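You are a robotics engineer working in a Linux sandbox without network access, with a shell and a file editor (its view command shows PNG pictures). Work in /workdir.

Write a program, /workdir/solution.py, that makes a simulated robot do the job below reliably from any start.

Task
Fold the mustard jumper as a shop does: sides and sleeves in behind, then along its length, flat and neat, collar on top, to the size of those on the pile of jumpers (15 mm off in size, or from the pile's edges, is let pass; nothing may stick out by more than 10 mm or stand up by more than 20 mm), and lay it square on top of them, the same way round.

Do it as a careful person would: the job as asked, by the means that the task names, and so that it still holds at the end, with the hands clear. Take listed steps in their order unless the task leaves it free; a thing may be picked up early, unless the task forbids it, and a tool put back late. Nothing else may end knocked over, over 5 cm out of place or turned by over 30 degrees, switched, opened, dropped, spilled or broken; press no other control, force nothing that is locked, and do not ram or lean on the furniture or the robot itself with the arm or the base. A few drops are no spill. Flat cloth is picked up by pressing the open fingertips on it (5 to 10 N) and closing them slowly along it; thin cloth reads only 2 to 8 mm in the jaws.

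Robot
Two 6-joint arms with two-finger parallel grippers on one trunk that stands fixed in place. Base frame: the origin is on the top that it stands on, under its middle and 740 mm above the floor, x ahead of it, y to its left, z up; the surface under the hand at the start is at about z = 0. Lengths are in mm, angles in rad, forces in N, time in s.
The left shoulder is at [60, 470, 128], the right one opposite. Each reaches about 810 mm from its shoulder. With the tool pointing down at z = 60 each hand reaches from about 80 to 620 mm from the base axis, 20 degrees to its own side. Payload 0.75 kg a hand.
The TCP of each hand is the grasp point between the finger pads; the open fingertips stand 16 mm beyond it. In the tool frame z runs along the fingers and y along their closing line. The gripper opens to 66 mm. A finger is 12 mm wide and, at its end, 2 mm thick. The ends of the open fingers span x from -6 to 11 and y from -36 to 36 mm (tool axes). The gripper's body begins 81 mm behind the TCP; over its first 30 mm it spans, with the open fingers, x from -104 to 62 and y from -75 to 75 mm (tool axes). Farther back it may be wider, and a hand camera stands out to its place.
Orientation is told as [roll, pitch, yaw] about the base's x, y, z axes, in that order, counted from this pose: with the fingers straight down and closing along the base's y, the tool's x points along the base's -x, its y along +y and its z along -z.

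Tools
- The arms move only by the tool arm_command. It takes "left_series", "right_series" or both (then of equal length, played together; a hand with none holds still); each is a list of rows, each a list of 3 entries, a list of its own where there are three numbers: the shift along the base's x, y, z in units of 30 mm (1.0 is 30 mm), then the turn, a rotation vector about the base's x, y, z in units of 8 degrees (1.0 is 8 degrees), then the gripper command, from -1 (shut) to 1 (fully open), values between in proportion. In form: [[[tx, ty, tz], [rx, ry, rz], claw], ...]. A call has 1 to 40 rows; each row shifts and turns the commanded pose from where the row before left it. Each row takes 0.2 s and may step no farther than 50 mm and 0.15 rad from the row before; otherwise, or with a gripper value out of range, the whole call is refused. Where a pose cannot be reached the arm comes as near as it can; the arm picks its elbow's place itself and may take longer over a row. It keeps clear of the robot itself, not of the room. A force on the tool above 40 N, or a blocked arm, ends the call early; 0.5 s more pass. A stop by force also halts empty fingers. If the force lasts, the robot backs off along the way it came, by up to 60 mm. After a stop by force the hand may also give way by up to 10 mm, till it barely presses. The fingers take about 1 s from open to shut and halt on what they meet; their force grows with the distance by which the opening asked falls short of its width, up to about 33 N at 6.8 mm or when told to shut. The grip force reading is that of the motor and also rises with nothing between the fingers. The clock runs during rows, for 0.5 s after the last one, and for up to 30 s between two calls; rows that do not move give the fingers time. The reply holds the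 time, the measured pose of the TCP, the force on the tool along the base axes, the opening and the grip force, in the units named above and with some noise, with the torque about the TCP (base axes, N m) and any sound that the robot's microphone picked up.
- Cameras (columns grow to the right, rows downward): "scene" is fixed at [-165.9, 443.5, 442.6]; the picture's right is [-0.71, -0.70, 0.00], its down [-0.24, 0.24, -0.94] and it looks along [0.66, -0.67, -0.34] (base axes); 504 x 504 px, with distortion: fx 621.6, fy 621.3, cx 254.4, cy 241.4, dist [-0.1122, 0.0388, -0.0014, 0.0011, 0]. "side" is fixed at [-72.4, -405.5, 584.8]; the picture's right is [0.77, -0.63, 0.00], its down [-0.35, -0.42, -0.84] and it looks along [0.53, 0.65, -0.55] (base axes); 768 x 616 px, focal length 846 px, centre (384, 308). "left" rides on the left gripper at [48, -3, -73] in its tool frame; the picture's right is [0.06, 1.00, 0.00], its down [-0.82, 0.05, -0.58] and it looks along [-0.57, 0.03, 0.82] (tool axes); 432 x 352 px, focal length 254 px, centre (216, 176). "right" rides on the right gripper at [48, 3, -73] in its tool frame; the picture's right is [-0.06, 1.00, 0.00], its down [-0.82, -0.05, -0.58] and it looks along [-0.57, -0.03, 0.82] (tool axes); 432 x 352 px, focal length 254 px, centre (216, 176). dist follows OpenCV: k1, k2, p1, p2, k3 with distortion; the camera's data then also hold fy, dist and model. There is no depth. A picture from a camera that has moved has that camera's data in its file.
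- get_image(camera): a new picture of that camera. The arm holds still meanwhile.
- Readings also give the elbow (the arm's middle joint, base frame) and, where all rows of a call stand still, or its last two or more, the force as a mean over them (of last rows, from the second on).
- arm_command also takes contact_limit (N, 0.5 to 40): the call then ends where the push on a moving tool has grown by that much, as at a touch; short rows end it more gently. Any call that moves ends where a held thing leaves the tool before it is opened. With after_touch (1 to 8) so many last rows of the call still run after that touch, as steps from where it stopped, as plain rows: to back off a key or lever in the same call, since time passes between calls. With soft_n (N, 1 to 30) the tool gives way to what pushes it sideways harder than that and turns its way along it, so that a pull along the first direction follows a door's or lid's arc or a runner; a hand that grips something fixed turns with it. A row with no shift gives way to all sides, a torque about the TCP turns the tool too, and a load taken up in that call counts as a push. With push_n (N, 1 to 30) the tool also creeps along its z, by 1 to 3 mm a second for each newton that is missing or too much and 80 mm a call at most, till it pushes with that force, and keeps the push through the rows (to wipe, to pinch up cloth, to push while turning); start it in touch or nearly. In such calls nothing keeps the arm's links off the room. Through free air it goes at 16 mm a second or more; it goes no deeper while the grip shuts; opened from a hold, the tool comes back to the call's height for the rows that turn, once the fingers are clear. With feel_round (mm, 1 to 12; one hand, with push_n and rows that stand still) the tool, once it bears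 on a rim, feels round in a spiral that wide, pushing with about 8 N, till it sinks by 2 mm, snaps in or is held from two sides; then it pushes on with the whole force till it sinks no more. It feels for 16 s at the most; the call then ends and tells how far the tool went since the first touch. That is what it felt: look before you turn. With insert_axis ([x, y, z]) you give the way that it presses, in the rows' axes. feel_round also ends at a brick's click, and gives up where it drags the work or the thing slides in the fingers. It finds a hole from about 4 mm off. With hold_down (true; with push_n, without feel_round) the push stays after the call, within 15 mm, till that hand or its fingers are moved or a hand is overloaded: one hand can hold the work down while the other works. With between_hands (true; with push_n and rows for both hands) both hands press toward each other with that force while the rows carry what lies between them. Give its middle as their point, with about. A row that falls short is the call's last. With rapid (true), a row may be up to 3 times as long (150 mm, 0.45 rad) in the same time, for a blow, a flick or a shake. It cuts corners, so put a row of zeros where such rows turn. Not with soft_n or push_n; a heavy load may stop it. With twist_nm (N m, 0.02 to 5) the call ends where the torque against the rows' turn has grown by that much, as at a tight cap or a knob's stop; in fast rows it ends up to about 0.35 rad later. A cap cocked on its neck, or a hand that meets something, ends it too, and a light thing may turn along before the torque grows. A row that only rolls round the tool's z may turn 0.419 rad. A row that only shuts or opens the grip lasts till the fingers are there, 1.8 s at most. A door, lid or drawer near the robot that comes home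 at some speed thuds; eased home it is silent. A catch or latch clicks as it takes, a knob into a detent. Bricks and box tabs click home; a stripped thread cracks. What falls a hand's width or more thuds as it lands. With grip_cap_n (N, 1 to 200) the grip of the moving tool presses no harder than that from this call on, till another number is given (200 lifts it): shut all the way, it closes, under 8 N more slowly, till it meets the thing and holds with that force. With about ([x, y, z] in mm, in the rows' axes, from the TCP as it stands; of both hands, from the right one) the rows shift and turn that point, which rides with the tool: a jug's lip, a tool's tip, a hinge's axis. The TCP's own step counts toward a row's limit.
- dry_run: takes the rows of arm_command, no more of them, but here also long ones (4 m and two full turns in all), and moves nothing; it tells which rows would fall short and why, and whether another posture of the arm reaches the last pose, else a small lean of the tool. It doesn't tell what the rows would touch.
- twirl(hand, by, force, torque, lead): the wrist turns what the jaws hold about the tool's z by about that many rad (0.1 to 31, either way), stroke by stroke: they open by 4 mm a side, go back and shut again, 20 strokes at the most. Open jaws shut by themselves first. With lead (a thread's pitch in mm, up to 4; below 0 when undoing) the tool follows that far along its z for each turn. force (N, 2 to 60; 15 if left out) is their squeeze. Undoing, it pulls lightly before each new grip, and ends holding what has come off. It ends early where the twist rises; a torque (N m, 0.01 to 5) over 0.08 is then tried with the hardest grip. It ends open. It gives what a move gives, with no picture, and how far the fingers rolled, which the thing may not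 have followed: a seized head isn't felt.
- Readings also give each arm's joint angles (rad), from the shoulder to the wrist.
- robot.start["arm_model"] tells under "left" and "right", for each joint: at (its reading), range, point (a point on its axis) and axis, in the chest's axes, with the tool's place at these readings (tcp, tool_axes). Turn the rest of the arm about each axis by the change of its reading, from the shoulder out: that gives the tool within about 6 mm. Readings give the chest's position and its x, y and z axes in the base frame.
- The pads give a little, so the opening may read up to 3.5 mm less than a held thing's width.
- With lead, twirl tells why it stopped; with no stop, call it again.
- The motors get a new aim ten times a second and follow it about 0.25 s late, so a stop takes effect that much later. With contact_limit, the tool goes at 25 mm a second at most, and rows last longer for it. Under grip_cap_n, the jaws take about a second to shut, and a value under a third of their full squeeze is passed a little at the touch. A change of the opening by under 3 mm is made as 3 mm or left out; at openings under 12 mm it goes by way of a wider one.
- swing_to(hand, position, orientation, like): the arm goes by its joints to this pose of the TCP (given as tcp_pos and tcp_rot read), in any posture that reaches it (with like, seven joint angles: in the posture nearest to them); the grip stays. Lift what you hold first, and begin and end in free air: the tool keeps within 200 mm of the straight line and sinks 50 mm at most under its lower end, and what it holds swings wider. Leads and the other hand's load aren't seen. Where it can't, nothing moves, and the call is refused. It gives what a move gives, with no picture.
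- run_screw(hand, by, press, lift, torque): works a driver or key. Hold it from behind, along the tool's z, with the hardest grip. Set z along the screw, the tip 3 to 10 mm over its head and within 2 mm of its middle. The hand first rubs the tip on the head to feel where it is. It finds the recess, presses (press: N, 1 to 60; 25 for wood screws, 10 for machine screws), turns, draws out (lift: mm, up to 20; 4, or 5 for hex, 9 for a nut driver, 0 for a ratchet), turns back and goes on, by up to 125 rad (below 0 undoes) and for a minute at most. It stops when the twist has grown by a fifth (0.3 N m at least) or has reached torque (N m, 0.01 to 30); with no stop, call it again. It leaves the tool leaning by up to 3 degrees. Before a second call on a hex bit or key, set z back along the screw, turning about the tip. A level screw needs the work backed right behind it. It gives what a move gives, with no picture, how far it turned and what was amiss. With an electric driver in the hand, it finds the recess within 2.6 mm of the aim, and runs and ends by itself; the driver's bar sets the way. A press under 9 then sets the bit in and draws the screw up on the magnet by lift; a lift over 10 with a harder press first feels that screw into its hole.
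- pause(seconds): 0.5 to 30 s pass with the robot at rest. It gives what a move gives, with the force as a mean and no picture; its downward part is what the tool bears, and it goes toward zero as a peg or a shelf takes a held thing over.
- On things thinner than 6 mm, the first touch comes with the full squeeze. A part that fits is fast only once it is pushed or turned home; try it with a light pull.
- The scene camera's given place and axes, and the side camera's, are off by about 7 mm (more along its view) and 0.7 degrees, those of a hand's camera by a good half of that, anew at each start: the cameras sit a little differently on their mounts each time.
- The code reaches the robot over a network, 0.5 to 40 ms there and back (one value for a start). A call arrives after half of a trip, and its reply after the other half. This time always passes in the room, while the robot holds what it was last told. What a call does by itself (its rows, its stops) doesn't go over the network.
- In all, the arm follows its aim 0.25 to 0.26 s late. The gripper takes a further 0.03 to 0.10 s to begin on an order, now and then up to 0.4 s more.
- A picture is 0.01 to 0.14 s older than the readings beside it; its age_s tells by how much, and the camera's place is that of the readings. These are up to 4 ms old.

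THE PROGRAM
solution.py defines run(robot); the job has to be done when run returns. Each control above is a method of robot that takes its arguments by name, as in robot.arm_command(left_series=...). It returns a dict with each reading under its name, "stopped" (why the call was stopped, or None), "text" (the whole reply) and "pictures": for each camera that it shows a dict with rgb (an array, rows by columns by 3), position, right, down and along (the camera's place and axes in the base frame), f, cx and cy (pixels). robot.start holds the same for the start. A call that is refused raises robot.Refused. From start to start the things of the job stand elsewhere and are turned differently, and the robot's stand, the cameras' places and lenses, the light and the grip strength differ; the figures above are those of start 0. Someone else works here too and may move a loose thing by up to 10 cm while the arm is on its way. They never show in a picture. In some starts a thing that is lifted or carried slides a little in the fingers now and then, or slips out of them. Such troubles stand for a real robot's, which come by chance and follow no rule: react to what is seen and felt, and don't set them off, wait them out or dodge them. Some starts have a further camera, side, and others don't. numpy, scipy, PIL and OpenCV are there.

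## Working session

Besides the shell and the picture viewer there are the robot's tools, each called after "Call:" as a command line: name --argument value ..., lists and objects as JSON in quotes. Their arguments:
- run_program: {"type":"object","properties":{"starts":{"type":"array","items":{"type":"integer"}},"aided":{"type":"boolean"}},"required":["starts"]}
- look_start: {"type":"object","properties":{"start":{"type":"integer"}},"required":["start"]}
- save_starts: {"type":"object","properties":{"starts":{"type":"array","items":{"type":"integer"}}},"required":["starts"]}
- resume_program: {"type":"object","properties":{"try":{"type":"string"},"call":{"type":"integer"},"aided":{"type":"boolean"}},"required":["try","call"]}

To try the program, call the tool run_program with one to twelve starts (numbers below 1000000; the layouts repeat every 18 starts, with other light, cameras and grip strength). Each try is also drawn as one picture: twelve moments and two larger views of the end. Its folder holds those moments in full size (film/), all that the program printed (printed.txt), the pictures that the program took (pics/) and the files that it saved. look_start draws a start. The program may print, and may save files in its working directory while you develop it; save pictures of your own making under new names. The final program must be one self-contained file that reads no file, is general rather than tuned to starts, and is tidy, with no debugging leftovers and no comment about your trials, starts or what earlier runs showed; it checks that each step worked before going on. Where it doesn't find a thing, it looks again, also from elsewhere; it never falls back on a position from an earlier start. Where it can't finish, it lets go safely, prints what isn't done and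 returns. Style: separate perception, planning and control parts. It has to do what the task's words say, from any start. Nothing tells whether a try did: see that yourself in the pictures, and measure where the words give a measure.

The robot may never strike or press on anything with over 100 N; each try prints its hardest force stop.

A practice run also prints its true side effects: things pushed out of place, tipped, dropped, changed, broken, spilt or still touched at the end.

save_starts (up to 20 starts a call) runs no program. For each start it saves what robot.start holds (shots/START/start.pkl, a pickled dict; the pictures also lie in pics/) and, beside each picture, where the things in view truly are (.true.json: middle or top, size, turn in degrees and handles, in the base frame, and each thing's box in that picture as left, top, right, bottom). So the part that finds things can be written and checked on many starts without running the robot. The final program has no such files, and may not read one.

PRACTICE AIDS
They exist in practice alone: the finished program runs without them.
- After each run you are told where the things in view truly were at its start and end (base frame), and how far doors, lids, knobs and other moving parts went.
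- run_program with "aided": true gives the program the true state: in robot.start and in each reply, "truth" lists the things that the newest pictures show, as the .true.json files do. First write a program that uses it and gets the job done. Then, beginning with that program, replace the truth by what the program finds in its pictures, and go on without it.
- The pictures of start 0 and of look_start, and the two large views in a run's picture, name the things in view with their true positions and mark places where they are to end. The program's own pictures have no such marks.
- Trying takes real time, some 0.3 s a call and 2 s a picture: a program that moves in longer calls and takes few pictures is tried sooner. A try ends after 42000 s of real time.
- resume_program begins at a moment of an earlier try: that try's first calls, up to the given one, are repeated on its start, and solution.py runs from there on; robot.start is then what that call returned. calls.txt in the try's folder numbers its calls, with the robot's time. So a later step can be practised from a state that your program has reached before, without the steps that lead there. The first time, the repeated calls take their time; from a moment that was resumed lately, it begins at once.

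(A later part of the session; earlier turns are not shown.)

```bash
cd /workdir; cat dev/src/a_base.py dev/src/d_control.py
```

```text
"""Fold the mustard jumper as a shop does and lay it square on the pile.

The jumper lies face down. Its sleeves and sides are folded in, then the hem goes over the
collar. The packet is turned round, hung from its fold by both hands and draped on the pile,
which brings the collar on top. Only one arm reaches the pile's place, so the pile is slid
nearer for that and pushed back afterwards.

Lengths are in mm, forces in N, and angles in degrees except for joints and rotation vectors.
"""
import re
from contextlib import suppress
from dataclasses import dataclass, replace

import cv2
import numpy as np
from scipy.ndimage import map_coordinates
from scipy.optimize import least_squares
from scipy.spatial.transform import Rotation

HANDS = ("left", "right")
SIDE = {"left": 1, "right": -1}
HAND_ON = {1: "left", -1: "right"}


class Setback(Exception):
    """A move went wrong in a way that a new look and another try may mend."""


class Unfinished(Exception):
    """The job cannot be taken any further."""


# ---------------------------------------------------------------------------------------------
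# Geometry
# ---------------------------------------------------------------------------------------------

def direction(heading):
    return np.array([np.cos(np.radians(heading)), np.sin(np.radians(heading))])


def bearing(vector):
    return np.degrees(np.arctan2(vector[1], vector[0]))


def wrapped(angle, period=360):
    return (angle + period / 2) % period - period / 2


def unit(vector):
    return np.asarray(vector, float) / np.linalg.norm(vector)


def rotation(vector):
    angle = np.linalg.norm(vector)
    if angle < 1e-12:
        return np.eye(3)
    x, y, z = np.asarray(vector) / angle
    cross = np.array([[0, -z, y], [z, 0, -x], [-y, x, 0]])
    return np.eye(3) + np.sin(angle) * cross + (1 - np.cos(angle)) * cross @ cross


def turn_between(start, end):
    return Rotation.from_matrix(end @ start.T).as_rotvec()


def densified(corners, step):
    edges = zip(corners, np.roll(corners, -1, axis=0))
    return np.vstack([np.linspace(a, b, int(np.linalg.norm(b - a) / step) + 1, endpoint=False)
                      for a, b in edges])


@dataclass(frozen=True)
class Frame:
    """A place on the table; u runs along its heading and v to the left of that."""
    x: float
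    y: float
    heading: float

    @property
    def origin(self):
        return np.array([self.x, self.y])

    @property
    def axes(self):
        return np.array([direction(self.heading), direction(self.heading + 90)])

    def world(self, uv):
        return self.origin + np.asarray(uv) @ self.axes

    def local(self, xy):
        return (np.asarray(xy) - self.origin) @ self.axes.T

    def moved(self, u=0.0, v=0.0, turn=0.0):
        return Frame(*self.world([u, v]), self.heading + turn)

    def toward(self, goal, share):
        return Frame(*(self.origin + share * (goal.origin - self.origin)),
                     self.heading + share * (goal.heading - self.heading))

    def is_near(self, other, distance, angle):
        return (np.linalg.norm(other.origin - self.origin) <= distance
                and abs(other.heading - self.heading) <= angle)

    def pose(self, uv, z, turn=0.0, pitch=0.0, roll=0.0):
        return pose(self.world(uv), z, self.heading + turn, pitch, roll)


@dataclass(frozen=True)
class Box:
    """A rectangle round the origin of a frame, at the height of its outline."""
    frame: Frame
    length: float
    width: float
    height: float

    def distance(self, xy):
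        beyond = np.abs(self.frame.local(xy)) - [self.length / 2, self.width / 2]
        return beyond.max(axis=-1)


class Shape:
    """A closed outline, with the signed distance to it (negative inside)."""
    MARGIN = 160

    def __init__(self, points):
        self.points = np.asarray(points, float)
        self.corner = np.floor(self.points.min(axis=0)) - self.MARGIN
        size = (self.points.max(axis=0) + self.MARGIN - self.corner).astype(int)
        inside = np.zeros(size, np.uint8)
        polygon = np.round((self.points - self.corner)[:, ::-1] * 16).astype(np.int32)
        cv2.fillPoly(inside, [polygon], 1, shift=4)
        self.centroid = self.corner + np.argwhere(inside).mean(axis=0)
        field = (cv2.distanceTransform(1 - inside, cv2.DIST_L2, cv2.DIST_MASK_PRECISE)
                 - cv2.distanceTransform(inside, cv2.DIST_L2, cv2.DIST_MASK_PRECISE))
        self.field = cv2.GaussianBlur(field, (0, 0), 1.0).astype(float)

    def distance(self, xy):
        cells = np.moveaxis(np.asarray(xy) - self.corner, -1, 0)
        return map_coordinates(self.field, cells, order=1, mode="nearest")

    def across(self, frame, u):
        """The lowest and highest v of the outline at this u."""
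        return self._span(frame.local(self.points), u)

    def along(self, frame, v):
        """The lowest and highest u of the outline at this v."""
        return self._span(frame.local(self.points)[:, ::-1], v)

    @staticmethod
    def _span(points, at):
        cut = points[np.abs(points[:, 0] - at) < 4, 1]
        if len(cut) == 0:
            raise Setback("the jumper's outline is not as expected")
        return np.array([cut.min(), cut.max()])


# ---------------------------------------------------------------------------------------------
# Arm model
# ---------------------------------------------------------------------------------------------

FINGERS_DOWN = np.diag([-1.0, 1.0, -1.0])
FINGERTIPS = np.array([2.5, 0.0, 16.0])     # from the TCP, in tool axes
CAMERA_TO_TIPS = np.array([-45.5, 0.0, 89.0])
WRIST_TO_TIPS = 216
UPPER_ARM, FOREARM = 306, 300
EASY_REACH = 575                            # shoulder to wrist
FULL_OPENING = 66
MOVING_JOINTS = [0, 1, 3, 4, 5, 6]
SAGGING_JOINTS = [1, 2, 4]
JOINT_MARGINS = np.array([[0.03, 0.03, 0.35, 0.03, 0.03, 0.03], [-0.03] * 6])
# Likely size of an arm's errors: joint offsets, sag under load, the camera's shift and turn.
ERROR_SIZES = np.array([0.04] * 6 + [0.004] * 3 + [4.0] * 3 + [0.01] * 3)


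def pose(xy, z, heading, pitch=0.0, roll=0.0):
    """A wish for the fingertips. The hand's camera looks toward the heading; pitch points
    the fingers that way and roll to the left of it."""
    return np.array([xy[0], xy[1], z, heading, pitch, roll], float)


def raised(wish, z):
    return np.r_[wish[:2], z, wish[3:]]


def tool_axes(heading, pitch, roll):
    return Rotation.from_euler("ZXY", [heading, roll, -pitch], degrees=True).as_matrix() \
        @ FINGERS_DOWN


class Arm:
    """Kinematics of one arm, with the errors that lie between its readings and the truth."""

    def __init__(self, start, hand):
        model, chest = start["arm_model"][hand], np.array(start["chest position"])
        self.hand = hand
        self.rest = np.array(model["at"])[MOVING_JOINTS]
        self.limits = np.array(model["range"])[MOVING_JOINTS]
        self.pivots = np.array(model["point"])[MOVING_JOINTS] + chest
        self.hinges = np.array([unit(model["axis"][j]) for j in MOVING_JOINTS])
        self.rest_tcp = np.array(model["tcp"]) + chest
        self.rest_axes = Rotation.from_matrix(np.array(model["tool_axes"]).T).as_matrix()
        self.shoulder = self.pivots[1]
        self.errors = np.zeros(len(ERROR_SIZES))
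        self.read(start)

    def read(self, reply):
        self.posture = {"position": reply[self.hand + "_tcp_pos"],
                        "orientation": reply[self.hand + "_tcp_rot"],
                        "like": reply[self.hand + "_joint angles"]}
        self.joints = np.array(self.posture["like"])[MOVING_JOINTS]
        self.read_tcp = np.array(self.posture["position"])
        turn = Rotation.from_euler("xyz", self.posture["orientation"])
        self.read_axes = turn.as_matrix() @ FINGERS_DOWN
        self.gap = reply[self.hand + "_finger_gap"]
        self.support = reply[self.hand + "_force"][2]
        self.correct(self.errors)

    def correct(self, errors):
        self.errors = errors
        tcp, self.axes = self.truly(self.read_tcp, self.read_axes, self.joints, errors)
        self.tips = tcp + self.axes @ FINGERTIPS

    def chain(self, joints):
        """TCP, tool axes, and each joint's pivot and hinge."""
        turn, shift, pivots, hinges = np.eye(3), np.zeros(3), [], []
        for hinge, pivot, angle in zip(self.hinges, self.pivots, joints - self.rest):
            pivots.append(turn @ pivot + shift)
            hinges.append(turn @ hinge)
            step = rotation(hinge * angle)
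            shift = turn @ (pivot - step @ pivot) + shift
            turn = turn @ step
        return turn @ self.rest_tcp + shift, turn @ self.rest_axes, np.array(pivots), \
            np.array(hinges)

    def offsets(self, joints, errors):
        """True joint angles less the read ones."""
        tcp, axes, pivots, hinges = self.chain(joints)
        masses = np.array([(pivots[1] + pivots[2]) / 2, (pivots[2] + pivots[4]) / 2,
                           tcp + axes @ [10, 0, -110]])
        weights = np.array([8.0, 8.0, 9.0])
        offsets = errors[:6].copy()
        for first, joint in enumerate(SAGGING_JOINTS):
            lever = weights[first:] @ (masses[first:] - pivots[joint]) / 1000
            offsets[joint] += errors[6 + first] * (hinges[joint] @ [-lever[1], lever[0], 0])
        return offsets

    def truly(self, position, axes, joints, errors):
        """Where something on the hand truly is, given where it is read to be."""
        read_tcp, read_axes = self.chain(joints)[:2]
        true_tcp, true_axes = self.chain(joints + self.offsets(joints, errors))[:2]
        turn = true_axes @ read_axes.T
        return true_tcp + turn @ (position - read_tcp), turn @ axes

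    def command_for(self, tips, axes, joints):
        """The TCP, axes and joints to ask for so that the fingertips truly get there, or as near
        as the joints' ranges let them."""
        tcp = tips - axes @ FINGERTIPS
        offsets = self.offsets(joints, self.errors)
        low, high = self.limits.T + offsets + JOINT_MARGINS
        joints = np.clip(joints + offsets, low, high)
        for _ in range(60):
            now, now_axes, pivots, hinges = self.chain(joints)
            miss = np.r_[tcp - now, 200 * turn_between(now_axes, axes)]
            if np.linalg.norm(miss) < 0.2:
                break
            jacobian = np.vstack([np.cross(hinges, now - pivots).T, 200 * hinges.T])
            jacobian *= np.where(jacobian.T @ miss > 0, joints < high, joints > low)
            step = np.linalg.solve(jacobian.T @ jacobian + 100 * np.eye(6), jacobian.T @ miss)
            joints = np.clip(joints + step / max(1, np.abs(step).max() / 0.3), low, high)
        joints = joints - self.offsets(joints, self.errors)
        return *self.chain(joints)[:2], joints

    def stretch(self, wish):
        """Distance from the shoulder to the wrist."""
        wrist = wish[:3] - WRIST_TO_TIPS * tool_axes(*wish[3:])[:, 2]
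        return np.linalg.norm(wrist - self.shoulder)

    def leaned(self, wish):
        """The tool axes nearest to the wish that are in reach and clear the table."""
        pitch, roll = np.meshgrid(wish[4] + np.arange(-45, 56), wish[5] + np.arange(-75, 76))
        a, b = np.radians(pitch), np.radians(roll)
        fingers = np.stack([np.sin(a), np.cos(a) * np.sin(b), -np.cos(a) * np.cos(b)], -1)
        fingers = fingers @ rotation([0, 0, np.radians(wish[3])]).T
        wrist = wish[:3] - WRIST_TO_TIPS * fingers - self.shoulder
        stretch = np.linalg.norm(wrist, axis=-1)
        radius = np.linalg.norm(wrist[..., :2], axis=-1)
        elbow = (stretch ** 2 + FOREARM ** 2 - UPPER_ARM ** 2) / (2 * FOREARM * stretch)
        slope = np.arctan2(wrist[..., 2], radius) - np.arccos(np.clip(elbow, -1, 1))
        outward = (wrist[..., :2] * fingers[..., :2]).sum(-1) / radius
        bend = np.arccos(np.clip(np.cos(slope) * outward + np.sin(slope) * fingers[..., 2], -1, 1))
        body = (max(wish[2], 0) - 75 * np.abs(np.sin(b))
                + (97 * np.cos(a) + np.minimum(104 * np.sin(a), -62 * np.sin(a))) * np.cos(b))
        breaches = ((stretch - EASY_REACH) / 4, (bend - 2.05) / 0.02, (170 - radius) / 10,
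                    (14 - body) / 3)
        cost = ((pitch - wish[4]) / 35) ** 2 + ((roll - wish[5]) / 15) ** 2 \
            + sum(np.maximum(0, breach) ** 2 for breach in breaches)
        best = np.unravel_index(cost.argmin(), cost.shape)
        return tool_axes(wish[3], pitch[best], roll[best])


# ---------------------------------------------------------------------------------------------
# Control
# ---------------------------------------------------------------------------------------------

ROW_SHIFT, ROW_TURN, ROWS_PER_CALL = 49, 0.147, 40
SHIFT_UNIT, TURN_UNIT = 30, np.radians(8)
OUT_OF_REACH = re.compile(r"(left|right) hand out of reach\D*(\d+)")
SHORTFALLS = 4                  # so many rows out of reach end a move
SAG = 6                         # a hand comes to rest this far below what its motors are told
CLEAR_HEIGHT = 130
HOVER = 75
EMPTY_GAP = 0.9
JOINT_FRICTION = 8              # shows as a force though the hand touches nothing


class Hands:
    """Moves the true fingertips of both arms."""

    def __init__(self, robot):
        self.robot = robot
        self.arms = {hand: Arm(robot.start, hand) for hand in HANDS}
        self.opening = dict.fromkeys(HANDS, FULL_OPENING)
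        self.command = {hand: (arm.read_tcp, arm.read_axes) for hand, arm in self.arms.items()}
        self.aim, self.trim = {}, {}
        for hand in HANDS:
            self.take_stock(hand)

    def take_stock(self, hand):
        """The aim starts afresh from where the hand is."""
        arm = self.arms[hand]
        heading, roll, pitch = Rotation.from_matrix(arm.axes @ FINGERS_DOWN).as_euler("ZXY", True)
        known = self.aim[hand][3] if hand in self.aim else 0
        self.aim[hand] = pose(arm.tips, arm.tips[2], known + wrapped(heading - known), -pitch, roll)
        self.trim[hand] = np.zeros(6)

    def look(self, hand):
        return View(self.robot.get_image(camera=hand)["pictures"][hand], self.arms[hand])

    def move(self, ways, step=45, opening=None, hold=0):
        """The hands pass their waypoints together."""
        ways = {hand: np.vstack([self.aim[hand], way]) for hand, way in ways.items()}
        legs = np.diff(np.array(list(ways.values())), axis=1)
        counts = np.maximum(np.linalg.norm(legs[..., :3], axis=-1) / step,
                            np.linalg.norm(legs[..., 3:], axis=-1) / 8).max(axis=0)
        counts = np.maximum(np.ceil(counts - 1e-6), 1).astype(int)
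        stations = np.concatenate([leg + np.arange(1, n + 1) / n for leg, n in enumerate(counts)])
        stations = np.r_[stations, [stations[-1]] * hold]
        commands = {}
        for hand, way in ways.items():
            wishes = np.array([np.interp(stations, range(len(way)), part) for part in way.T]).T
            commands[hand] = self._commands(hand, wishes)
            self.aim[hand] = way[-1]
            if opening is not None:
                self.opening[hand] = opening
        self._play(commands)

    def _commands(self, hand, wishes):
        arm, trim = self.arms[hand], self.trim[hand]
        joints, commands = arm.joints, []
        for wish in wishes:
            tcp, axes, joints = arm.command_for(wish[:3] + trim[:3],
                                                rotation(trim[3:]) @ arm.leaned(wish), joints)
            commands.append((tcp, axes))
        return commands

    def _play(self, commands):
        """A row that is out of reach ends its call; the next call goes on from there."""
        targets = [dict(zip(commands, target)) for target in zip(*commands.values())]
        shortfalls = 0
        while targets and shortfalls < SHORTFALLS:
            rows, targets = self._rows(targets)
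            short = self._send(rows[:ROWS_PER_CALL])
            played = min(len(rows), ROWS_PER_CALL, *short.values())
            self.command.update(targets[played - 1])
            targets = targets[played:]
            for hand in short:
                self._anchor(hand)
                shortfalls += 1
        lag = max(np.linalg.norm(self.command[h][0] - self.arms[h].read_tcp) for h in commands)
        if targets or lag > 55:
            self._give_up(commands, "a hand fell short of its aim")

    def _rows(self, targets):
        """Rows that lead through the targets, and what is commanded after each of them."""
        rows, stops = [], [self.command]
        for target in targets:
            steps = {hand: (tcp - stops[-1][hand][0], turn_between(stops[-1][hand][1], axes))
                     for hand, (tcp, axes) in target.items()}
            parts = int(max(max(np.linalg.norm(shift) / ROW_SHIFT, np.linalg.norm(turn) / ROW_TURN)
                            for shift, turn in steps.values())) + 1
            for _ in range(parts):
                row, stop = {}, {}
                for hand, (shift, turn) in steps.items():
                    still = np.linalg.norm(shift) < 0.3 and np.linalg.norm(turn) < 0.002
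                    shift, turn = np.zeros((2, 3)) if still else (shift / parts, turn / parts)
                    tcp, axes = stops[-1][hand]
                    stop[hand] = (tcp + shift, rotation(turn) @ axes)
                    row[hand] = [(shift / SHIFT_UNIT).tolist(), (turn / TURN_UNIT).tolist(),
                                 2 * self.opening[hand] / FULL_OPENING - 1]
                rows.append(row)
                stops.append(stop)
        return rows, stops[1:]

    def _send(self, rows):
        """Gives, for each hand that could not reach a row, the number of that row."""
        hands = list(rows[0])
        try:
            reply = self.robot.arm_command(**{hand + "_series": [row[hand] for row in rows]
                                              for hand in hands})
        except self.robot.Refused as refusal:
            self._give_up(hands, f"a move was refused: {refusal}")
        for arm in self.arms.values():
            arm.read(reply)
        if reply["stopped"]:
            self._give_up(hands, f"a move was stopped: {reply['stopped']}")
        return {hand: int(row) for hand, row in OUT_OF_REACH.findall(reply["text"])}

    def _anchor(self, hand):
        """After a call that ended early, command the very pose that the hand is in."""
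        arm = self.arms[hand]
        with suppress(self.robot.Refused):
            arm.read(self.robot.swing_to(hand=hand, **arm.posture))
        self.command[hand] = (arm.read_tcp - [0, 0, SAG], arm.read_axes)

    def _give_up(self, hands, reason):
        for hand in hands:
            self.take_stock(hand)
            self._anchor(hand)
        raise Setback(reason)

    def travel(self, goals, hold=0):
        """Up into free air, clear of each other, and to the goals with open fingers."""
        def free(wishes):
            return {hand: raised(wish, max(wish[2], CLEAR_HEIGHT)) for hand, wish in wishes.items()}

        here = {hand: self.aim[hand] for hand in goals}
        stops = [here]
        for stop in (free(here), uncrossed(free(here)), uncrossed(free(goals)), free(goals), goals):
            if any(np.any(stop[hand] != stops[-1][hand]) for hand in goals):
                stops.append(stop)
        self.move({hand: [stop[hand] for stop in stops[1:] or stops] for hand in goals},
                  opening=FULL_OPENING, hold=hold)

    def grip(self, hands, opening):
        self.move({hand: self.aim[hand] for hand in hands}, opening=opening)

    def settle(self, hands, tolerance=1.5):
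        """Trim away the soft joints' miss over the table."""
        for _ in range(3):
            late = {}
            for hand in hands:
                arm, aim = self.arms[hand], self.aim[hand]
                shift = (aim[:3] - arm.tips) * [1, 1, 0]
                turn = turn_between(arm.axes, arm.leaned(aim))
                if max(np.linalg.norm(shift), 50 * np.linalg.norm(turn)) > tolerance:
                    limit = np.repeat([15, 0.06], 3)
                    self.trim[hand] = np.clip(self.trim[hand] + np.r_[shift, 0.7 * turn],
                                              -limit, limit)
                    late[hand] = aim
            if not late:
                return
            self.move(late)

    def level(self, heights):
        """Bring the fingertips to these heights, whatever the joints give."""
        for _ in range(3):
            misses = {hand: z - self.arms[hand].tips[2] for hand, z in heights.items()}
            late = {hand: raised(self.aim[hand], self.aim[hand][2] + np.clip(miss, -10, 10))
                    for hand, miss in misses.items() if abs(miss) > 2.5}
            if not late:
                return
            self.move(late)

    def press(self, goals, force, opening):
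        """From above the goals, the fingertips come down till they press with this force."""
        self.move({hand: raised(goal, goal[2] + 14) for hand, goal in goals.items()}, step=22,
                  opening=opening)
        self.settle(goals)
        free = {hand: self.arms[hand].support for hand in goals}
        self.move({hand: raised(goal, goal[2] + 1) for hand, goal in goals.items()}, step=7)
        while True:
            lower = {}
            for hand, goal in goals.items():
                arm, aim = self.arms[hand], self.aim[hand]
                push = arm.support - free[hand]
                if arm.tips[2] < goal[2] + 7:
                    push = max(push, arm.tips[2] - aim[2] - 14)
                else:
                    push -= JOINT_FRICTION
                if push < force and aim[2] > goal[2] - 35:
                    step = np.interp(np.linalg.norm(arm.tips - arm.shoulder), [380, 600], [2.5, 6])
                    lower[hand] = raised(aim, aim[2] - step)
            if not lower:
                return
            self.move(lower)

    def holding(self, hands):
        return all(self.arms[hand].gap > EMPTY_GAP for hand in hands)

    def pinch(self, plan, force):
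        """Pinch the cloth at the ways' starts; a hand that misses it tries farther in."""
        empty = plan.ways
        for inward in (0, 6, 12):
            if inward:
                self.let_go(empty, plan.opening)
            self.press({hand: way[0] + np.r_[inward * unit((way[3] - way[0])[:2]), 0, 0, 0, 0]
                        for hand, way in empty.items()}, force, plan.opening)
            self.grip(empty, 0)
            self.grip(empty, 0)
            empty = {hand: way for hand, way in plan.ways.items() if not self.holding([hand])}
            if not empty:
                return
        raise Setback("the fingers missed the cloth")

    def carry(self, plan, force):
        """Pinch the cloth, take it along the ways and let go; after a mishap, put it back."""
        self.pinch(plan, force)
        for hand, way in plan.ways.items():
            self.aim[hand] = way[0]
        try:
            self.move({hand: [*way[1:-1], raised(way[-1], way[-1][2] + 8)]
                       for hand, way in plan.ways.items()}, step=25)
            if not self.holding(plan.ways):
                raise Setback("the cloth slipped out of the fingers")
        except Setback:
            self._retrace(plan.ways)
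            raise
        self.settle(plan.ways, 3)
        self.level({hand: way[-1][2] for hand, way in plan.ways.items()})
        self.let_go(plan.ways, plan.release, plan.withdraw)

    def _retrace(self, ways):
        if any(self.holding([hand]) for hand in ways):
            misses = sum(np.linalg.norm(way[:, :3] - self.arms[hand].tips, axis=1)
                         for hand, way in ways.items())
            self.move({hand: way[misses.argmin()::-1] for hand, way in ways.items()}, step=25)

    def let_go(self, hands, opening=30, withdraw=(0, 0, 18)):
        self.grip(hands, opening)
        away = np.array([[*withdraw, 0, 0, 0], [*withdraw[:2], 65, 0, 0, 0]])
        self.move({hand: self.aim[hand] + away for hand in hands}, step=17)

    def drag(self, ways, force):
        """Press on something with open fingertips and slide it along the ways."""
        self.press({hand: way[0] for hand, way in ways.items()}, force, FULL_OPENING)
        self.move({hand: [raised(wish, self.aim[hand][2]) for wish in way[1:]]
                   for hand, way in ways.items()}, step=18)
        self.move({hand: raised(way[-1], way[-1][2] + 60) for hand, way in ways.items()}, step=20)

    def pat(self, goals, force):
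        """Press straight down and lift again; gives the heights at which the fingers bore."""
        self.press(goals, force, FULL_OPENING)
        heights = {hand: self.arms[hand].tips[2] for hand in goals}
        self.move({hand: raised(goal, goal[2] + HOVER) for hand, goal in goals.items()}, step=20)
        return heights

    def nudge(self, ways):
        """Line up at the ways' second poses, push slowly on to the third and draw back."""
        self.move({hand: way[:2] for hand, way in ways.items()}, step=20)
        self.settle(ways, 3)
        self.level({hand: way[1][2] for hand, way in ways.items()})
        ways = {hand: np.array(way) + self.aim[hand] - way[1] for hand, way in ways.items()}
        self.move({hand: way[2] for hand, way in ways.items()}, step=8)
        self.move({hand: way[3:] for hand, way in ways.items()}, step=16)

    def shove(self, hand, way):
        """Push along the way with the open fingertips just clear of the table."""
        arm = self.arms[hand]
        self.travel({hand: raised(way[0], CLEAR_HEIGHT + 40)})
        self.press({hand: way[0]}, 4, FULL_OPENING)
        level = z = min(arm.tips[2], way[0][2]) + 2
        for first in range(1, len(way) - 1, 3):
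            self.move({hand: [raised(wish, z) for wish in way[first:-1][:3]]}, step=16)
            if arm.tips[2] > level + 10:
                self.move({hand: raised(way[first - 1], arm.tips[2])}, step=16)
                raise Setback("the fingers ride up what they push")
            z -= np.clip(min(0.7 * (arm.tips[2] - level), 0.4 * (6 - arm.support)), -3, 4)
        self.move({hand: [raised(way[-1], z) for z in (level + 10, CLEAR_HEIGHT + 40)]}, step=25)
```

```bash
cd /workdir/dev; cat hem.py; cat turns.py; ls ../runs | sed 's/_start.*//' | uniq -c | tail -15; cat src/b_perception.py
```

```text
import sys,glob,re,numpy as np,fold as F
np.set_printoptions(linewidth=220,suppress=True,precision=0)
rows=[]; num=lambda s:np.array(re.findall(r'-?\d+\.?\d*',s),float)
for r in sys.argv[1:]:
  for run in sorted(glob.glob(f'../runs/{r}_start*')):
   try:
    n=run.split('start')[-1]; T=open(run+'/log.txt').read(); P={p.split()[0]:p for p in T.split('== ')[1:]}
    size=num(re.findall(r'top \(.*?\) (\S+)',P['pile'])[-1])
    pre=T[:T.index('== turn')]; pre=pre[:pre.rindex('  press')]
    fl=re.findall(r'frame (\(.*?\)).*neck(\[.*?\]).*\n.*along(.*)',pre)[-1]; f=F.Frame(*num(fl[0])); neck0=f.local(num(fl[1])[:2])[0]; al=num(fl[2]).reshape(-1,2)
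    h=np.array([num(x) for x in re.findall(r'\|[lr] (\[.*?g[\d.]+)',''.join(re.findall(r'(?:hold|level).*\n',P['length'])))])[-6:]
    pick=f.local(h[:2,:2])[:,0].mean(); put=f.local(h[4:,:2])[:,0].mean()
    o=[]
    for k in('length','lay'):
        l=re.findall(r'packet (.*?) h.*neck(\[.*?\]).*\n.*along(.*)',P[k])[-1]; pk=F.Frame(*num(l[0])[:3]); a=num(l[2]).reshape(-1,2); nk=pk.local(num(l[1])[:2])[0]
        if k=='length': o.append(f.local(num(l[1])[:2])[0]-neck0)
        o+=[nk-a[1:4,0].mean(),a[[1,3],1].mean()-nk]
    rows.append([int(r),int(n),size[0],neck0,al[[0,2],0].min()-neck0,al[1,0]-neck0,al[[0,2],1].mean()-neck0,al[[0,2],1].mean()-pick,neck0-put,al[1,0]-put,pick-put,h[4:,2].mean(),*o])
   except Exception as e: print(run,repr(e))
R=np.array(rows); names='run start size neck0 tips-neck mid-neck hem-neck bite neck-put mid-put span z neckshift chest1 over1 chest2 over2'.split()
print(names); print(R); np.set_printoptions(precision=1); print(R.mean(0)); print(R.std(0))
for k in(-1,-2,-5,8): print(names[k],{n:float(round(np.corrcoef(R[:,k],R[:,i])[0,1],2)) for i,n in enumerate(names)})
np.save('/tmp/hem.npy',R)
import sys,glob,re,numpy as np,fold as F
num=lambda s:np.array(re.findall(r'-?\d+\.?\d*',s),float)
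for r in sys.argv[1:]:
  for run in sorted(glob.glob(f'../runs/{r}_start*')):
    T=open(run+'/log.txt').read(); T=T[T.index('== length'):T.index('== fetch')]; o=[]
    for l in re.findall(r'packet (.*?) h.*neck(\[.*?\]).*top(\d+).*\n.*across(.*)along(.*)',T):
        p=num(l[0]); pk=F.Frame(*p[:3]); a=num(l[4]).reshape(-1,2); nk=pk.local(num(l[1])[:2]); w=np.ptp(num(l[3]).reshape(-1,2),axis=1)
        o.append(f'{p[2]:5.0f} over{a[[1,3],1].mean()-nk[0]:3.0f} v{nk[1]:3.0f} t{l[2]} w{w[0]:.0f}/{w[1]:.0f}')
    print(r,run.split('start')[-1].rjust(3),len(o)-1,' |'.join(o))
      1 043
      1 044
      1 045
      1 046
     12 047
     12 048
      1 049
      1 050
      1 051
      1 052
     12 053
      6 054
     12 055
     12 056
     12 057
# ---------------------------------------------------------------------------------------------
# Perception
# ---------------------------------------------------------------------------------------------

# The cut of the jumper lying flat: u from the back of the neck to the hem, v to the left.
HALF_CUT = np.array([(1, 0), (-1, 22), (-12, 49), (2, 64), (36, 150), (50, 177), (70, 208),
                     (85, 231), (120, 267), (155, 302), (200, 343), (247, 384), (284, 353),
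                     (266, 319), (158, 155), (168, 153), (243, 153), (330, 136), (367, 133)], float)
CUT = Shape(densified(np.vstack([HALF_CUT, (HALF_CUT * [1, -1])[:0:-1]]), 4))
ARMPIT = np.array([158.0, 157.0])
BODY_LENGTH = 367
FLAT_HEIGHT = 2
TIP_WEIGHT = 10                 # a corner counts as this many points of the outline
TIP_CORNERS = np.array([(7.2, -33.5), (-2.4, -33.5), (7.2, 33.5), (-2.4, 33.5)])    # tool axes


def disc(diameter):
    return cv2.getStructuringElement(cv2.MORPH_ELLIPSE, (diameter, diameter))


class View:
    """A hand camera's picture, sorted by colour, and the place that it was taken from."""
    ZOOM = 2

    def __init__(self, picture, arm):
        self.arm, self.joints = arm, arm.joints
        self.focal = self.ZOOM * np.array([picture["f"], picture.get("fy") or picture["f"]])
        self.centre = self.ZOOM * np.array([picture["cx"], picture["cy"]]) - 0.5
        self.read_position = np.array(picture["position"], float)
        self.read_axes = np.array([picture[key] for key in ("right", "down", "along")]).T
        self.mount, self.tcp = arm.read_axes, arm.read_tcp
        self.correct(arm.errors)
        rgb = cv2.resize(picture["rgb"], None, fx=self.ZOOM, fy=self.ZOOM,
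                         interpolation=cv2.INTER_CUBIC)
        if picture.get("dist") is not None:
            lens = np.vstack([np.c_[np.diag(self.focal), self.centre], [0, 0, 1]])
            rgb = cv2.undistort(rgb, lens, np.array(picture["dist"], float))
        hue, saturation, value = cv2.split(cv2.cvtColor(rgb, cv2.COLOR_RGB2HSV))
        yellowish = (hue > 12) & (hue < 34)
        self.hue, self.value = hue.astype(int), value
        self.mustard = yellowish & (saturation > 120) & (value > 60)
        self.coloured = ~yellowish & (saturation > 100) & (np.ptp(rgb, axis=2) > 25)
        self.table = (saturation < 60) & (value > 100)
        dark = ((value < 80) & ~self.coloured).astype(np.uint8)
        self.hidden = cv2.dilate(cv2.morphologyEx(dark, cv2.MORPH_OPEN, disc(11)), disc(15)) > 0
        self.hidden[:5] = self.hidden[-5:] = self.hidden[:, :5] = self.hidden[:, -5:] = True

    def correct(self, errors):
        position = self.read_position + self.mount @ errors[9:12]
        axes = rotation(self.mount @ errors[12:]) @ self.read_axes
        self.position, self.axes = self.arm.truly(position, axes, self.joints, errors)
        self.in_tool = (position - self.tcp) @ self.mount, self.mount.T @ axes

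    def of_hue(self, hue):
        return self.coloured & (np.abs(wrapped(self.hue - hue, 180)) < 14)

    def rays(self, pixels):
        return np.c_[(pixels - self.centre) / self.focal, np.ones(len(pixels))]

    def cast(self, pixels, z):
        """Where the rays through these pixels come down to this height."""
        rays = self.rays(pixels) @ self.axes.T
        drop = np.maximum(-rays[:, 2:], 0.05)
        return self.position[:2] + rays[:, :2] * (self.position[2] - z) / drop

    def at_fingertips(self, pixels):
        """Where the rays through these pixels pass the fingertips, in tool axes."""
        position, axes = self.in_tool
        rays = self.rays(pixels) @ axes.T
        return position[:2] + rays[:, :2] * (FINGERTIPS[2] - position[2]) / rays[:, 2:]

    def from_above(self, layer, grid, z):
        """A layer of the picture at the grid's places; zero where it is not in view."""
        ahead = (np.dstack([grid, np.full(grid.shape[:2], z)]) - self.position) @ self.axes
        pixels = self.centre + self.focal * ahead[..., :2] / np.maximum(ahead[..., 2:], 1e-3)
        pixels = np.clip(pixels, -10, 1e4).astype(np.float32)
        return cv2.remap(layer.astype(np.uint8), pixels[..., 0], pixels[..., 1], cv2.INTER_NEAREST)

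    def edge(self, mask):
        """The pixels at which the mask's large patches are seen to end."""
        contours = cv2.findContours(mask.astype(np.uint8), cv2.RETR_EXTERNAL,
                                    cv2.CHAIN_APPROX_NONE)[0]
        pixels = np.vstack([c[:, 0] for c in contours if cv2.contourArea(c) > 3000]
                           + [np.zeros((0, 2), int)])
        return pixels[~self.hidden[pixels[:, 1], pixels[:, 0]]][::5].astype(float)


def table_grid(centre, reach, step=1.0):
    steps = np.arange(-reach, reach, step)
    return centre + np.stack(np.meshgrid(steps, steps, indexing="ij"), -1)


def outline(mask):
    """The rows and columns round the mask's largest patch, unless that is small."""
    mask = cv2.morphologyEx(mask.astype(np.uint8), cv2.MORPH_CLOSE, disc(7))
    contours = cv2.findContours(cv2.morphologyEx(mask, cv2.MORPH_OPEN, disc(5)),
                                cv2.RETR_EXTERNAL, cv2.CHAIN_APPROX_NONE)[0]
    largest = max(contours, key=cv2.contourArea, default=None)
    if largest is None or cv2.contourArea(largest) < 8000:
        return None
    return tuple(largest[:, 0, ::-1].T)


def mustard_shape(views, centre, z, carve=True):
    """The jumper's outline from above, and the share of it that is seen to end there."""
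    grid = table_grid(centre, 520)
    cloth = np.any([v.from_above(v.mustard & ~v.hidden, grid, z) for v in views], axis=0)
    clear = np.any([v.from_above(~v.mustard & ~v.hidden, grid, z) for v in views], axis=0)
    cells = outline(cloth & ~clear if carve else cloth)
    if cells is None:
        return None, 0.0
    return Shape(grid[cells]), cv2.dilate(clear.astype(np.uint8), disc(7))[cells].mean()


def refined(shape, views, z):
    """The outline, redrawn where these close views look right down on it."""
    grid = table_grid(shape.centroid, np.abs(shape.points - shape.centroid).max() + 30)
    cloth = shape.distance(grid) < 0
    for view in views:
        steep = np.linalg.norm(grid - view.position[:2], axis=-1) < 0.6 * view.position[2]
        seen = steep & (view.from_above(~view.hidden, grid, z) > 0)
        cloth[seen] = view.from_above(view.mustard, grid, z)[seen]
    cells = outline(cloth)
    return Shape(grid[cells]) if cells else shape


def landmarks(open_sides):
    """The points of the cut that stay on the outline while these sides are not folded."""
    u, v = CUT.points.T
    ends = (u < 20) | (u > 360)
    body = ends | ((u > 250) & (np.abs(v) < 160))
    return CUT.points[(np.isin(np.sign(v), open_sides) & body) | (ends & (np.abs(v) < 62))]


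def overhang(shape, frame, side):
    """How far the outline reaches out from the centre line."""
    return (side * frame.local(shape.points)[:, 1]).max()


def align(shape, marks, guess):
    """The frame near the guess that puts the marks on the outline, and their usual miss."""
    shifts = table_grid(np.zeros(2), 128, 8).reshape(-1, 1, 2)
    choices = []
    for turn in range(-30, 31, 5):
        frame = guess.moved(turn=turn)
        frame = Frame(*(frame.origin + guess.world(marks.mean(0)) - frame.world(marks.mean(0))),
                      frame.heading)
        misses = np.abs(shape.distance(frame.world(marks[::2]) + shifts))
        cost = np.minimum(misses, 25).mean(axis=1)
        choices.append((cost.min(), *(frame.origin + shifts[cost.argmin(), 0]), frame.heading))
    fit = least_squares(lambda x: shape.distance(Frame(*x).world(marks)), min(choices)[1:],
                        loss="cauchy", f_scale=3, x_scale=[1, 1, 0.3])
    return Frame(*fit.x), np.median(np.abs(fit.fun))


def tip_corners(views):
    """The pixels of the open fingertips' corners: all that stays dark in one camera's views."""
    value = np.max([view.value for view in views], axis=0)
    pixels = np.argwhere(cv2.morphologyEx(np.uint8(value < 115), cv2.MORPH_OPEN, disc(3)))[:, ::-1]
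    places = views[0].at_fingertips(pixels)
    corners = []
    for corner, upward in zip(TIP_CORNERS, (1.3, -0.12, 1.3, -0.12)):
        near = np.abs(places - corner).max(axis=1) < 16
        if not near.any():
            raise Setback("a fingertip is not in its camera's view")
        reach = pixels[near] @ unit([-np.sign(corner[1]), -upward])
        corners.append(pixels[near][reach > reach.max() - 0.7].mean(axis=0))
    return np.array(corners)


def calibrate(arms, views, frame):
    """Both arms' errors and the flat jumper's frame, from its outline and the fingertips."""
    edges = [(view, view.edge(view.mustard)) for view in views]
    edges = [(view, pixels[np.abs(CUT.distance(frame.local(view.cast(pixels, FLAT_HEIGHT)))) < 90])
             for view, pixels in edges]
    edges = [(view, pixels) for view, pixels in edges if len(pixels) > 30]

    def errors_in(x):
        return dict(zip(HANDS, x[3:].reshape(2, -1) * ERROR_SIZES))

    def misses(x):
        errors, place, result = errors_in(x), Frame(*x[:3]), []
        for view, pixels in edges:
            view.correct(errors[view.arm.hand])
            points = view.cast(pixels, FLAT_HEIGHT)
            ranges = np.hypot(np.linalg.norm(points - view.position[:2], axis=1), view.position[2])
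            result.append(CUT.distance(place.local(points)) * 250 / ranges)
        return result

    def all_misses(x):
        cloth = misses(x)
        tips = [2 * (view.at_fingertips(pixels) - TIP_CORNERS).ravel() for view, pixels in fingers]
        return np.concatenate(cloth + tips * TIP_WEIGHT + [x[3:]])

    own = [[view for view, _ in edges if view.arm is arm] for arm in arms.values()]
    if min(map(len, own)) < 4:
        raise Setback("the jumper is in too few pictures")
    fingers = [(of_hand[0], tip_corners(of_hand)) for of_hand in own]
    x = np.r_[frame.x, frame.y, frame.heading, np.zeros(2 * len(ERROR_SIZES))]
    for loss, scale in (("soft_l1", 8), ("soft_l1", 1.5), ("cauchy", 1.5)):
        x = least_squares(all_misses, x, loss=loss, f_scale=scale, max_nfev=12).x
    if max(np.median(np.abs(miss)) for miss in misses(x)) > 3:
        raise Setback("the pictures of the jumper do not agree")
    return errors_in(x), Frame(*x[:3])


def fit_box(points_at, guess, free_height=False):
    """The rectangle through an outline; points_at gives the outline for a supposed height."""
    def box_of(x):
        return Box(Frame(*x[:3]), x[3], x[4], x[5] if free_height else guess.height)

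    points = points_at(guess.height)
    if len(points) < 60:
        return None
    centre, _, angle = cv2.minAreaRect(points.astype(np.float32))
    frame = Frame(*centre, guess.frame.heading + wrapped(angle - guess.frame.heading, 90))
    x = start = np.r_[frame.x, frame.y, frame.heading, np.ptp(frame.local(points), axis=0) - 10,
                      [guess.height] * free_height]

    def misses(x):
        box = box_of(x)
        return np.r_[box.distance(points_at(box.height)), 0.2 * (x - start)]

    for scale in (6, 2):
        x = least_squares(misses, x, loss="soft_l1", f_scale=scale).x
    return box_of(x)


def pile_patch(view, mask, z):
    """The middle and the hue of the mask's patch of a pile's size that lies on the table."""
    step = 2.0
    grid = table_grid(view.position[:2], 450, step)
    mask = cv2.morphologyEx(view.from_above(mask & ~view.hidden, grid, z), cv2.MORPH_OPEN, disc(7))
    table = view.from_above(view.table & ~view.hidden, grid, z) > 0
    count, labels = cv2.connectedComponents(mask)
    choices = []
    for label in range(1, count):
        patch = (labels == label).astype(np.uint8)
        ring = cv2.dilate(patch, disc(21)) > cv2.dilate(patch, disc(9))
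        if 110 ** 2 < patch.sum() * step ** 2 < 290 ** 2 and table[ring].mean() > 0.55:
            hue = np.bincount(view.from_above(view.hue, grid, z)[patch > 0]).argmax()
            choices.append((table[ring].mean(), *grid[patch > 0].mean(axis=0), hue))
    if not choices:
        return None, None
    _, x, y, hue = max(choices)
    return np.array([x, y]), hue


def top_box(views, mask_of, guess):
    """The rectangle of the masked top of the pile; several views also give its height."""
    edges = []
    for view in views:
        mask = cv2.morphologyEx(mask_of(view).astype(np.uint8), cv2.MORPH_OPEN, disc(5))
        pixels = view.edge(mask)
        near = np.linalg.norm(view.cast(pixels, guess.height) - guess.frame.origin, axis=1) < 170
        edges.append((view, pixels[near]))
    return fit_box(lambda z: np.vstack([view.cast(pixels, z) for view, pixels in edges]), guess,
                   free_height=len(views) > 1)


def far_end(view, mask, box):
    """The u at which a camera that hovers over the box's far edge sees that edge."""
    u, v = box.frame.local(view.cast(view.edge(mask), box.height)).T
    near = (np.abs(u - box.length / 2) < 25) & (np.abs(v) < box.width / 2 - 25)
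    if near.sum() < 10:
        raise Setback("the pile's far edge is not where it was seen")
    return np.median(u[near])


def bulges(view, box, half_width):
    """The (u, v) of the jumper's outline where it stands out beyond this half width."""
    points = box.frame.local(view.cast(view.edge(view.mustard), box.height))
    return points[(np.abs(points[:, 1]) > half_width) & (np.abs(points).max(axis=1) < 140)]


def collar_turn(view, box):
    """The turn that puts the collar at the near end of the box, found by its ribs and seams."""
    detail = cv2.absdiff(cv2.GaussianBlur(view.value, (0, 0), 2),
                         cv2.GaussianBlur(view.value, (0, 0), 6))
    detail[cv2.dilate(view.hidden.astype(np.uint8), disc(25)) > 0] = 0
    patch = table_grid(np.array([-box.length / 2 + 45, 0]), 28)
    marks = {turn: view.from_above(detail, box.frame.moved(turn=turn).world(patch),
                                   box.height + 10).mean() for turn in (0, 90, 180, -90)}
    return max(marks, key=lambda turn: marks[turn] * (1.5 if turn == 0 else 1))


def mismatch(view, mask, shape, z, around):
    """The share of the mask near this place that clearly contradicts the shape."""
    grid = table_grid(around, 110, 2)
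    steep = np.linalg.norm(grid - view.position[:2], axis=-1) < 1.3 * view.position[2]
    distance = shape.distance(grid)
    telling = steep & (np.abs(distance) > 14) & (view.from_above(~view.hidden, grid, z) > 0)
    wrong = (view.from_above(mask, grid, z) > 0) != (distance < 0)
    return wrong[telling].mean() if telling.any() else 0.0
```

```bash
cd /workdir/dev; OMP_NUM_THREADS=1 python hem.py 054 057 2>&1 | tail -40; OMP_NUM_THREADS=1 python turns.py 054 057
```

```text
numpy/lib/_function_base_impl.py:3065: RuntimeWarning: invalid value encountered in divide
  c /= stddev[:, None]
numpy/lib/_function_base_impl.py:3066: RuntimeWarning: invalid value encountered in divide
  c /= stddev[None, :]
../runs/054_start174 FileNotFoundError(2, 'No such file or directory')
../runs/054_start175 FileNotFoundError(2, 'No such file or directory')
../runs/054_start177 FileNotFoundError(2, 'No such file or directory')
../runs/054_start178 FileNotFoundError(2, 'No such file or directory')
../runs/054_start179 FileNotFoundError(2, 'No such file or directory')
../runs/054_start180 FileNotFoundError(2, 'No such file or directory')
['run', 'start', 'size', 'neck0', 'tips-neck', 'mid-neck', 'hem-neck', 'bite', 'neck-put', 'mid-put', 'span', 'z', 'neckshift', 'chest1', 'over1', 'chest2', 'over2']
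[[ 57. 200. 169.   6. -12.  -0. 359.   7.  10.  10. 362.  30.  11. 145.  40. 150.  33.]
 [ 57. 201. 170.  13. -16.  -4. 356.   8.  11.   7. 359.  30.   4. 151.  28. 169.  12.]
 [ 57. 206. 169.  10. -14.  -3. 357.   7.  16.  13. 367.  29.  13. 141.  45. 151.  32.]
 [ 57. 207. 168.   8. -13.  -0. 358.   5.  16.  16. 369.  30.  14. 139.  48. 138.  44.]
 [ 57. 209. 170.   9. -11.  -1. 357.   6.  10.   8. 361.  30.  14. 144.  40. 155.  29.]
 [ 57. 210. 169.   3. -10.   3. 363.   8.  10.  13. 366.  30.  14. 143.  39. 147.  40.]
 [ 57. 211. 169.   3.  -5.   4. 364.   8.  10.  14. 365.  30.  13. 143.  46. 138.  47.]
 [ 57. 213. 167.   6.  -9.   4. 362.   6.  14.  18. 370.  30.  16. 146.  44. 141.  51.]
 [ 57. 214. 169.   9. -16.  -3. 358.   9.  15.  12. 364.  29.  11. 140.  46. 147.  42.]
 [ 57. 215. 170.   7.  -7.  -0. 359.   5.   9.   9. 363.  29.  14. 144.  39. 138.  43.]
 [ 57. 216. 171.  16. -15.  -3. 354.   6.   7.   4. 355.  30.  11. 148.  29. 159.  19.]
 [ 57. 220. 170.   6.  -8.   2. 361.   8.   7.   9. 359.  30.  14. 140.  44. 139.  40.]]
[ 57.  210.2 169.2   8.  -11.4  -0.1 359.1   7.1  11.2  11.1 363.3  29.5  12.4 143.6  40.6 147.7  36. ]
[ 0.   5.7  1.   3.7  3.5  2.8  2.9  1.2  3.1  3.8  4.2  0.4  2.9  3.4  6.1  9.3 11. ]
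over2 {'run': nan, 'start': 0.39, 'size': -0.68, 'neck0': -0.78, 'tips-neck': 0.64, 'mid-neck': 0.74, 'hem-neck': 0.77, 'bite': -0.04, 'neck-put': 0.27, 'mid-put': 0.78, 'span': 0.73, 'z': 0.1, 'neckshift': 0.79, 'chest1': -0.69, 'over1': 0.84, 'chest2': -0.95, 'over2': 1.0}
chest2 {'run': nan, 'start': -0.47, 'size': 0.49, 'neck0': 0.73, 'tips-neck': -0.71, 'mid-neck': -0.71, 'hem-neck': -0.69, 'bite': 0.09, 'neck-put': -0.1, 'mid-put': -0.61, 'span': -0.56, 'z': -0.03, 'neckshift': -0.79, 'chest1': 0.74, 'over1': -0.8, 'chest2': 1.0, 'over2': -0.95}
neckshift {'run': nan, 'start': 0.51, 'size': -0.44, 'neck0': -0.55, 'tips-neck': 0.6, 'mid-neck': 0.65, 'hem-neck': 0.54, 'bite': -0.36, 'neck-put': 0.07, 'mid-put': 0.54, 'span': 0.52, 'z': 0.22, 'neckshift': 1.0, 'chest1': -0.6, 'over1': 0.67, 'chest2': -0.79, 'over2': 0.79}
neck-put {'run': nan, 'start': -0.37, 'size': -0.7, 'neck0': -0.0, 'tips-neck': -0.4, 'mid-neck': -0.19, 'hem-neck': -0.05, 'bite': -0.15, 'neck-put': 1.0, 'mid-put': 0.69, 'span': 0.75, 'z': -0.27, 'neckshift': 0.07, 'chest1': -0.38, 'over1': 0.5, 'chest2': -0.1, 'over2': 0.27}Traceback (most recent call last):
  File "/workdir/dev/turns.py", line 5, in <module>
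    T=open(run+'/log.txt').read(); T=T[T.index('== length'):T.index('== fetch')]; o=[]
      ~~~~^^^^^^^^^^^^^^^^
FileNotFoundError: [Errno 2] No such file or directory: '../runs/054_start174/log.txt'
```

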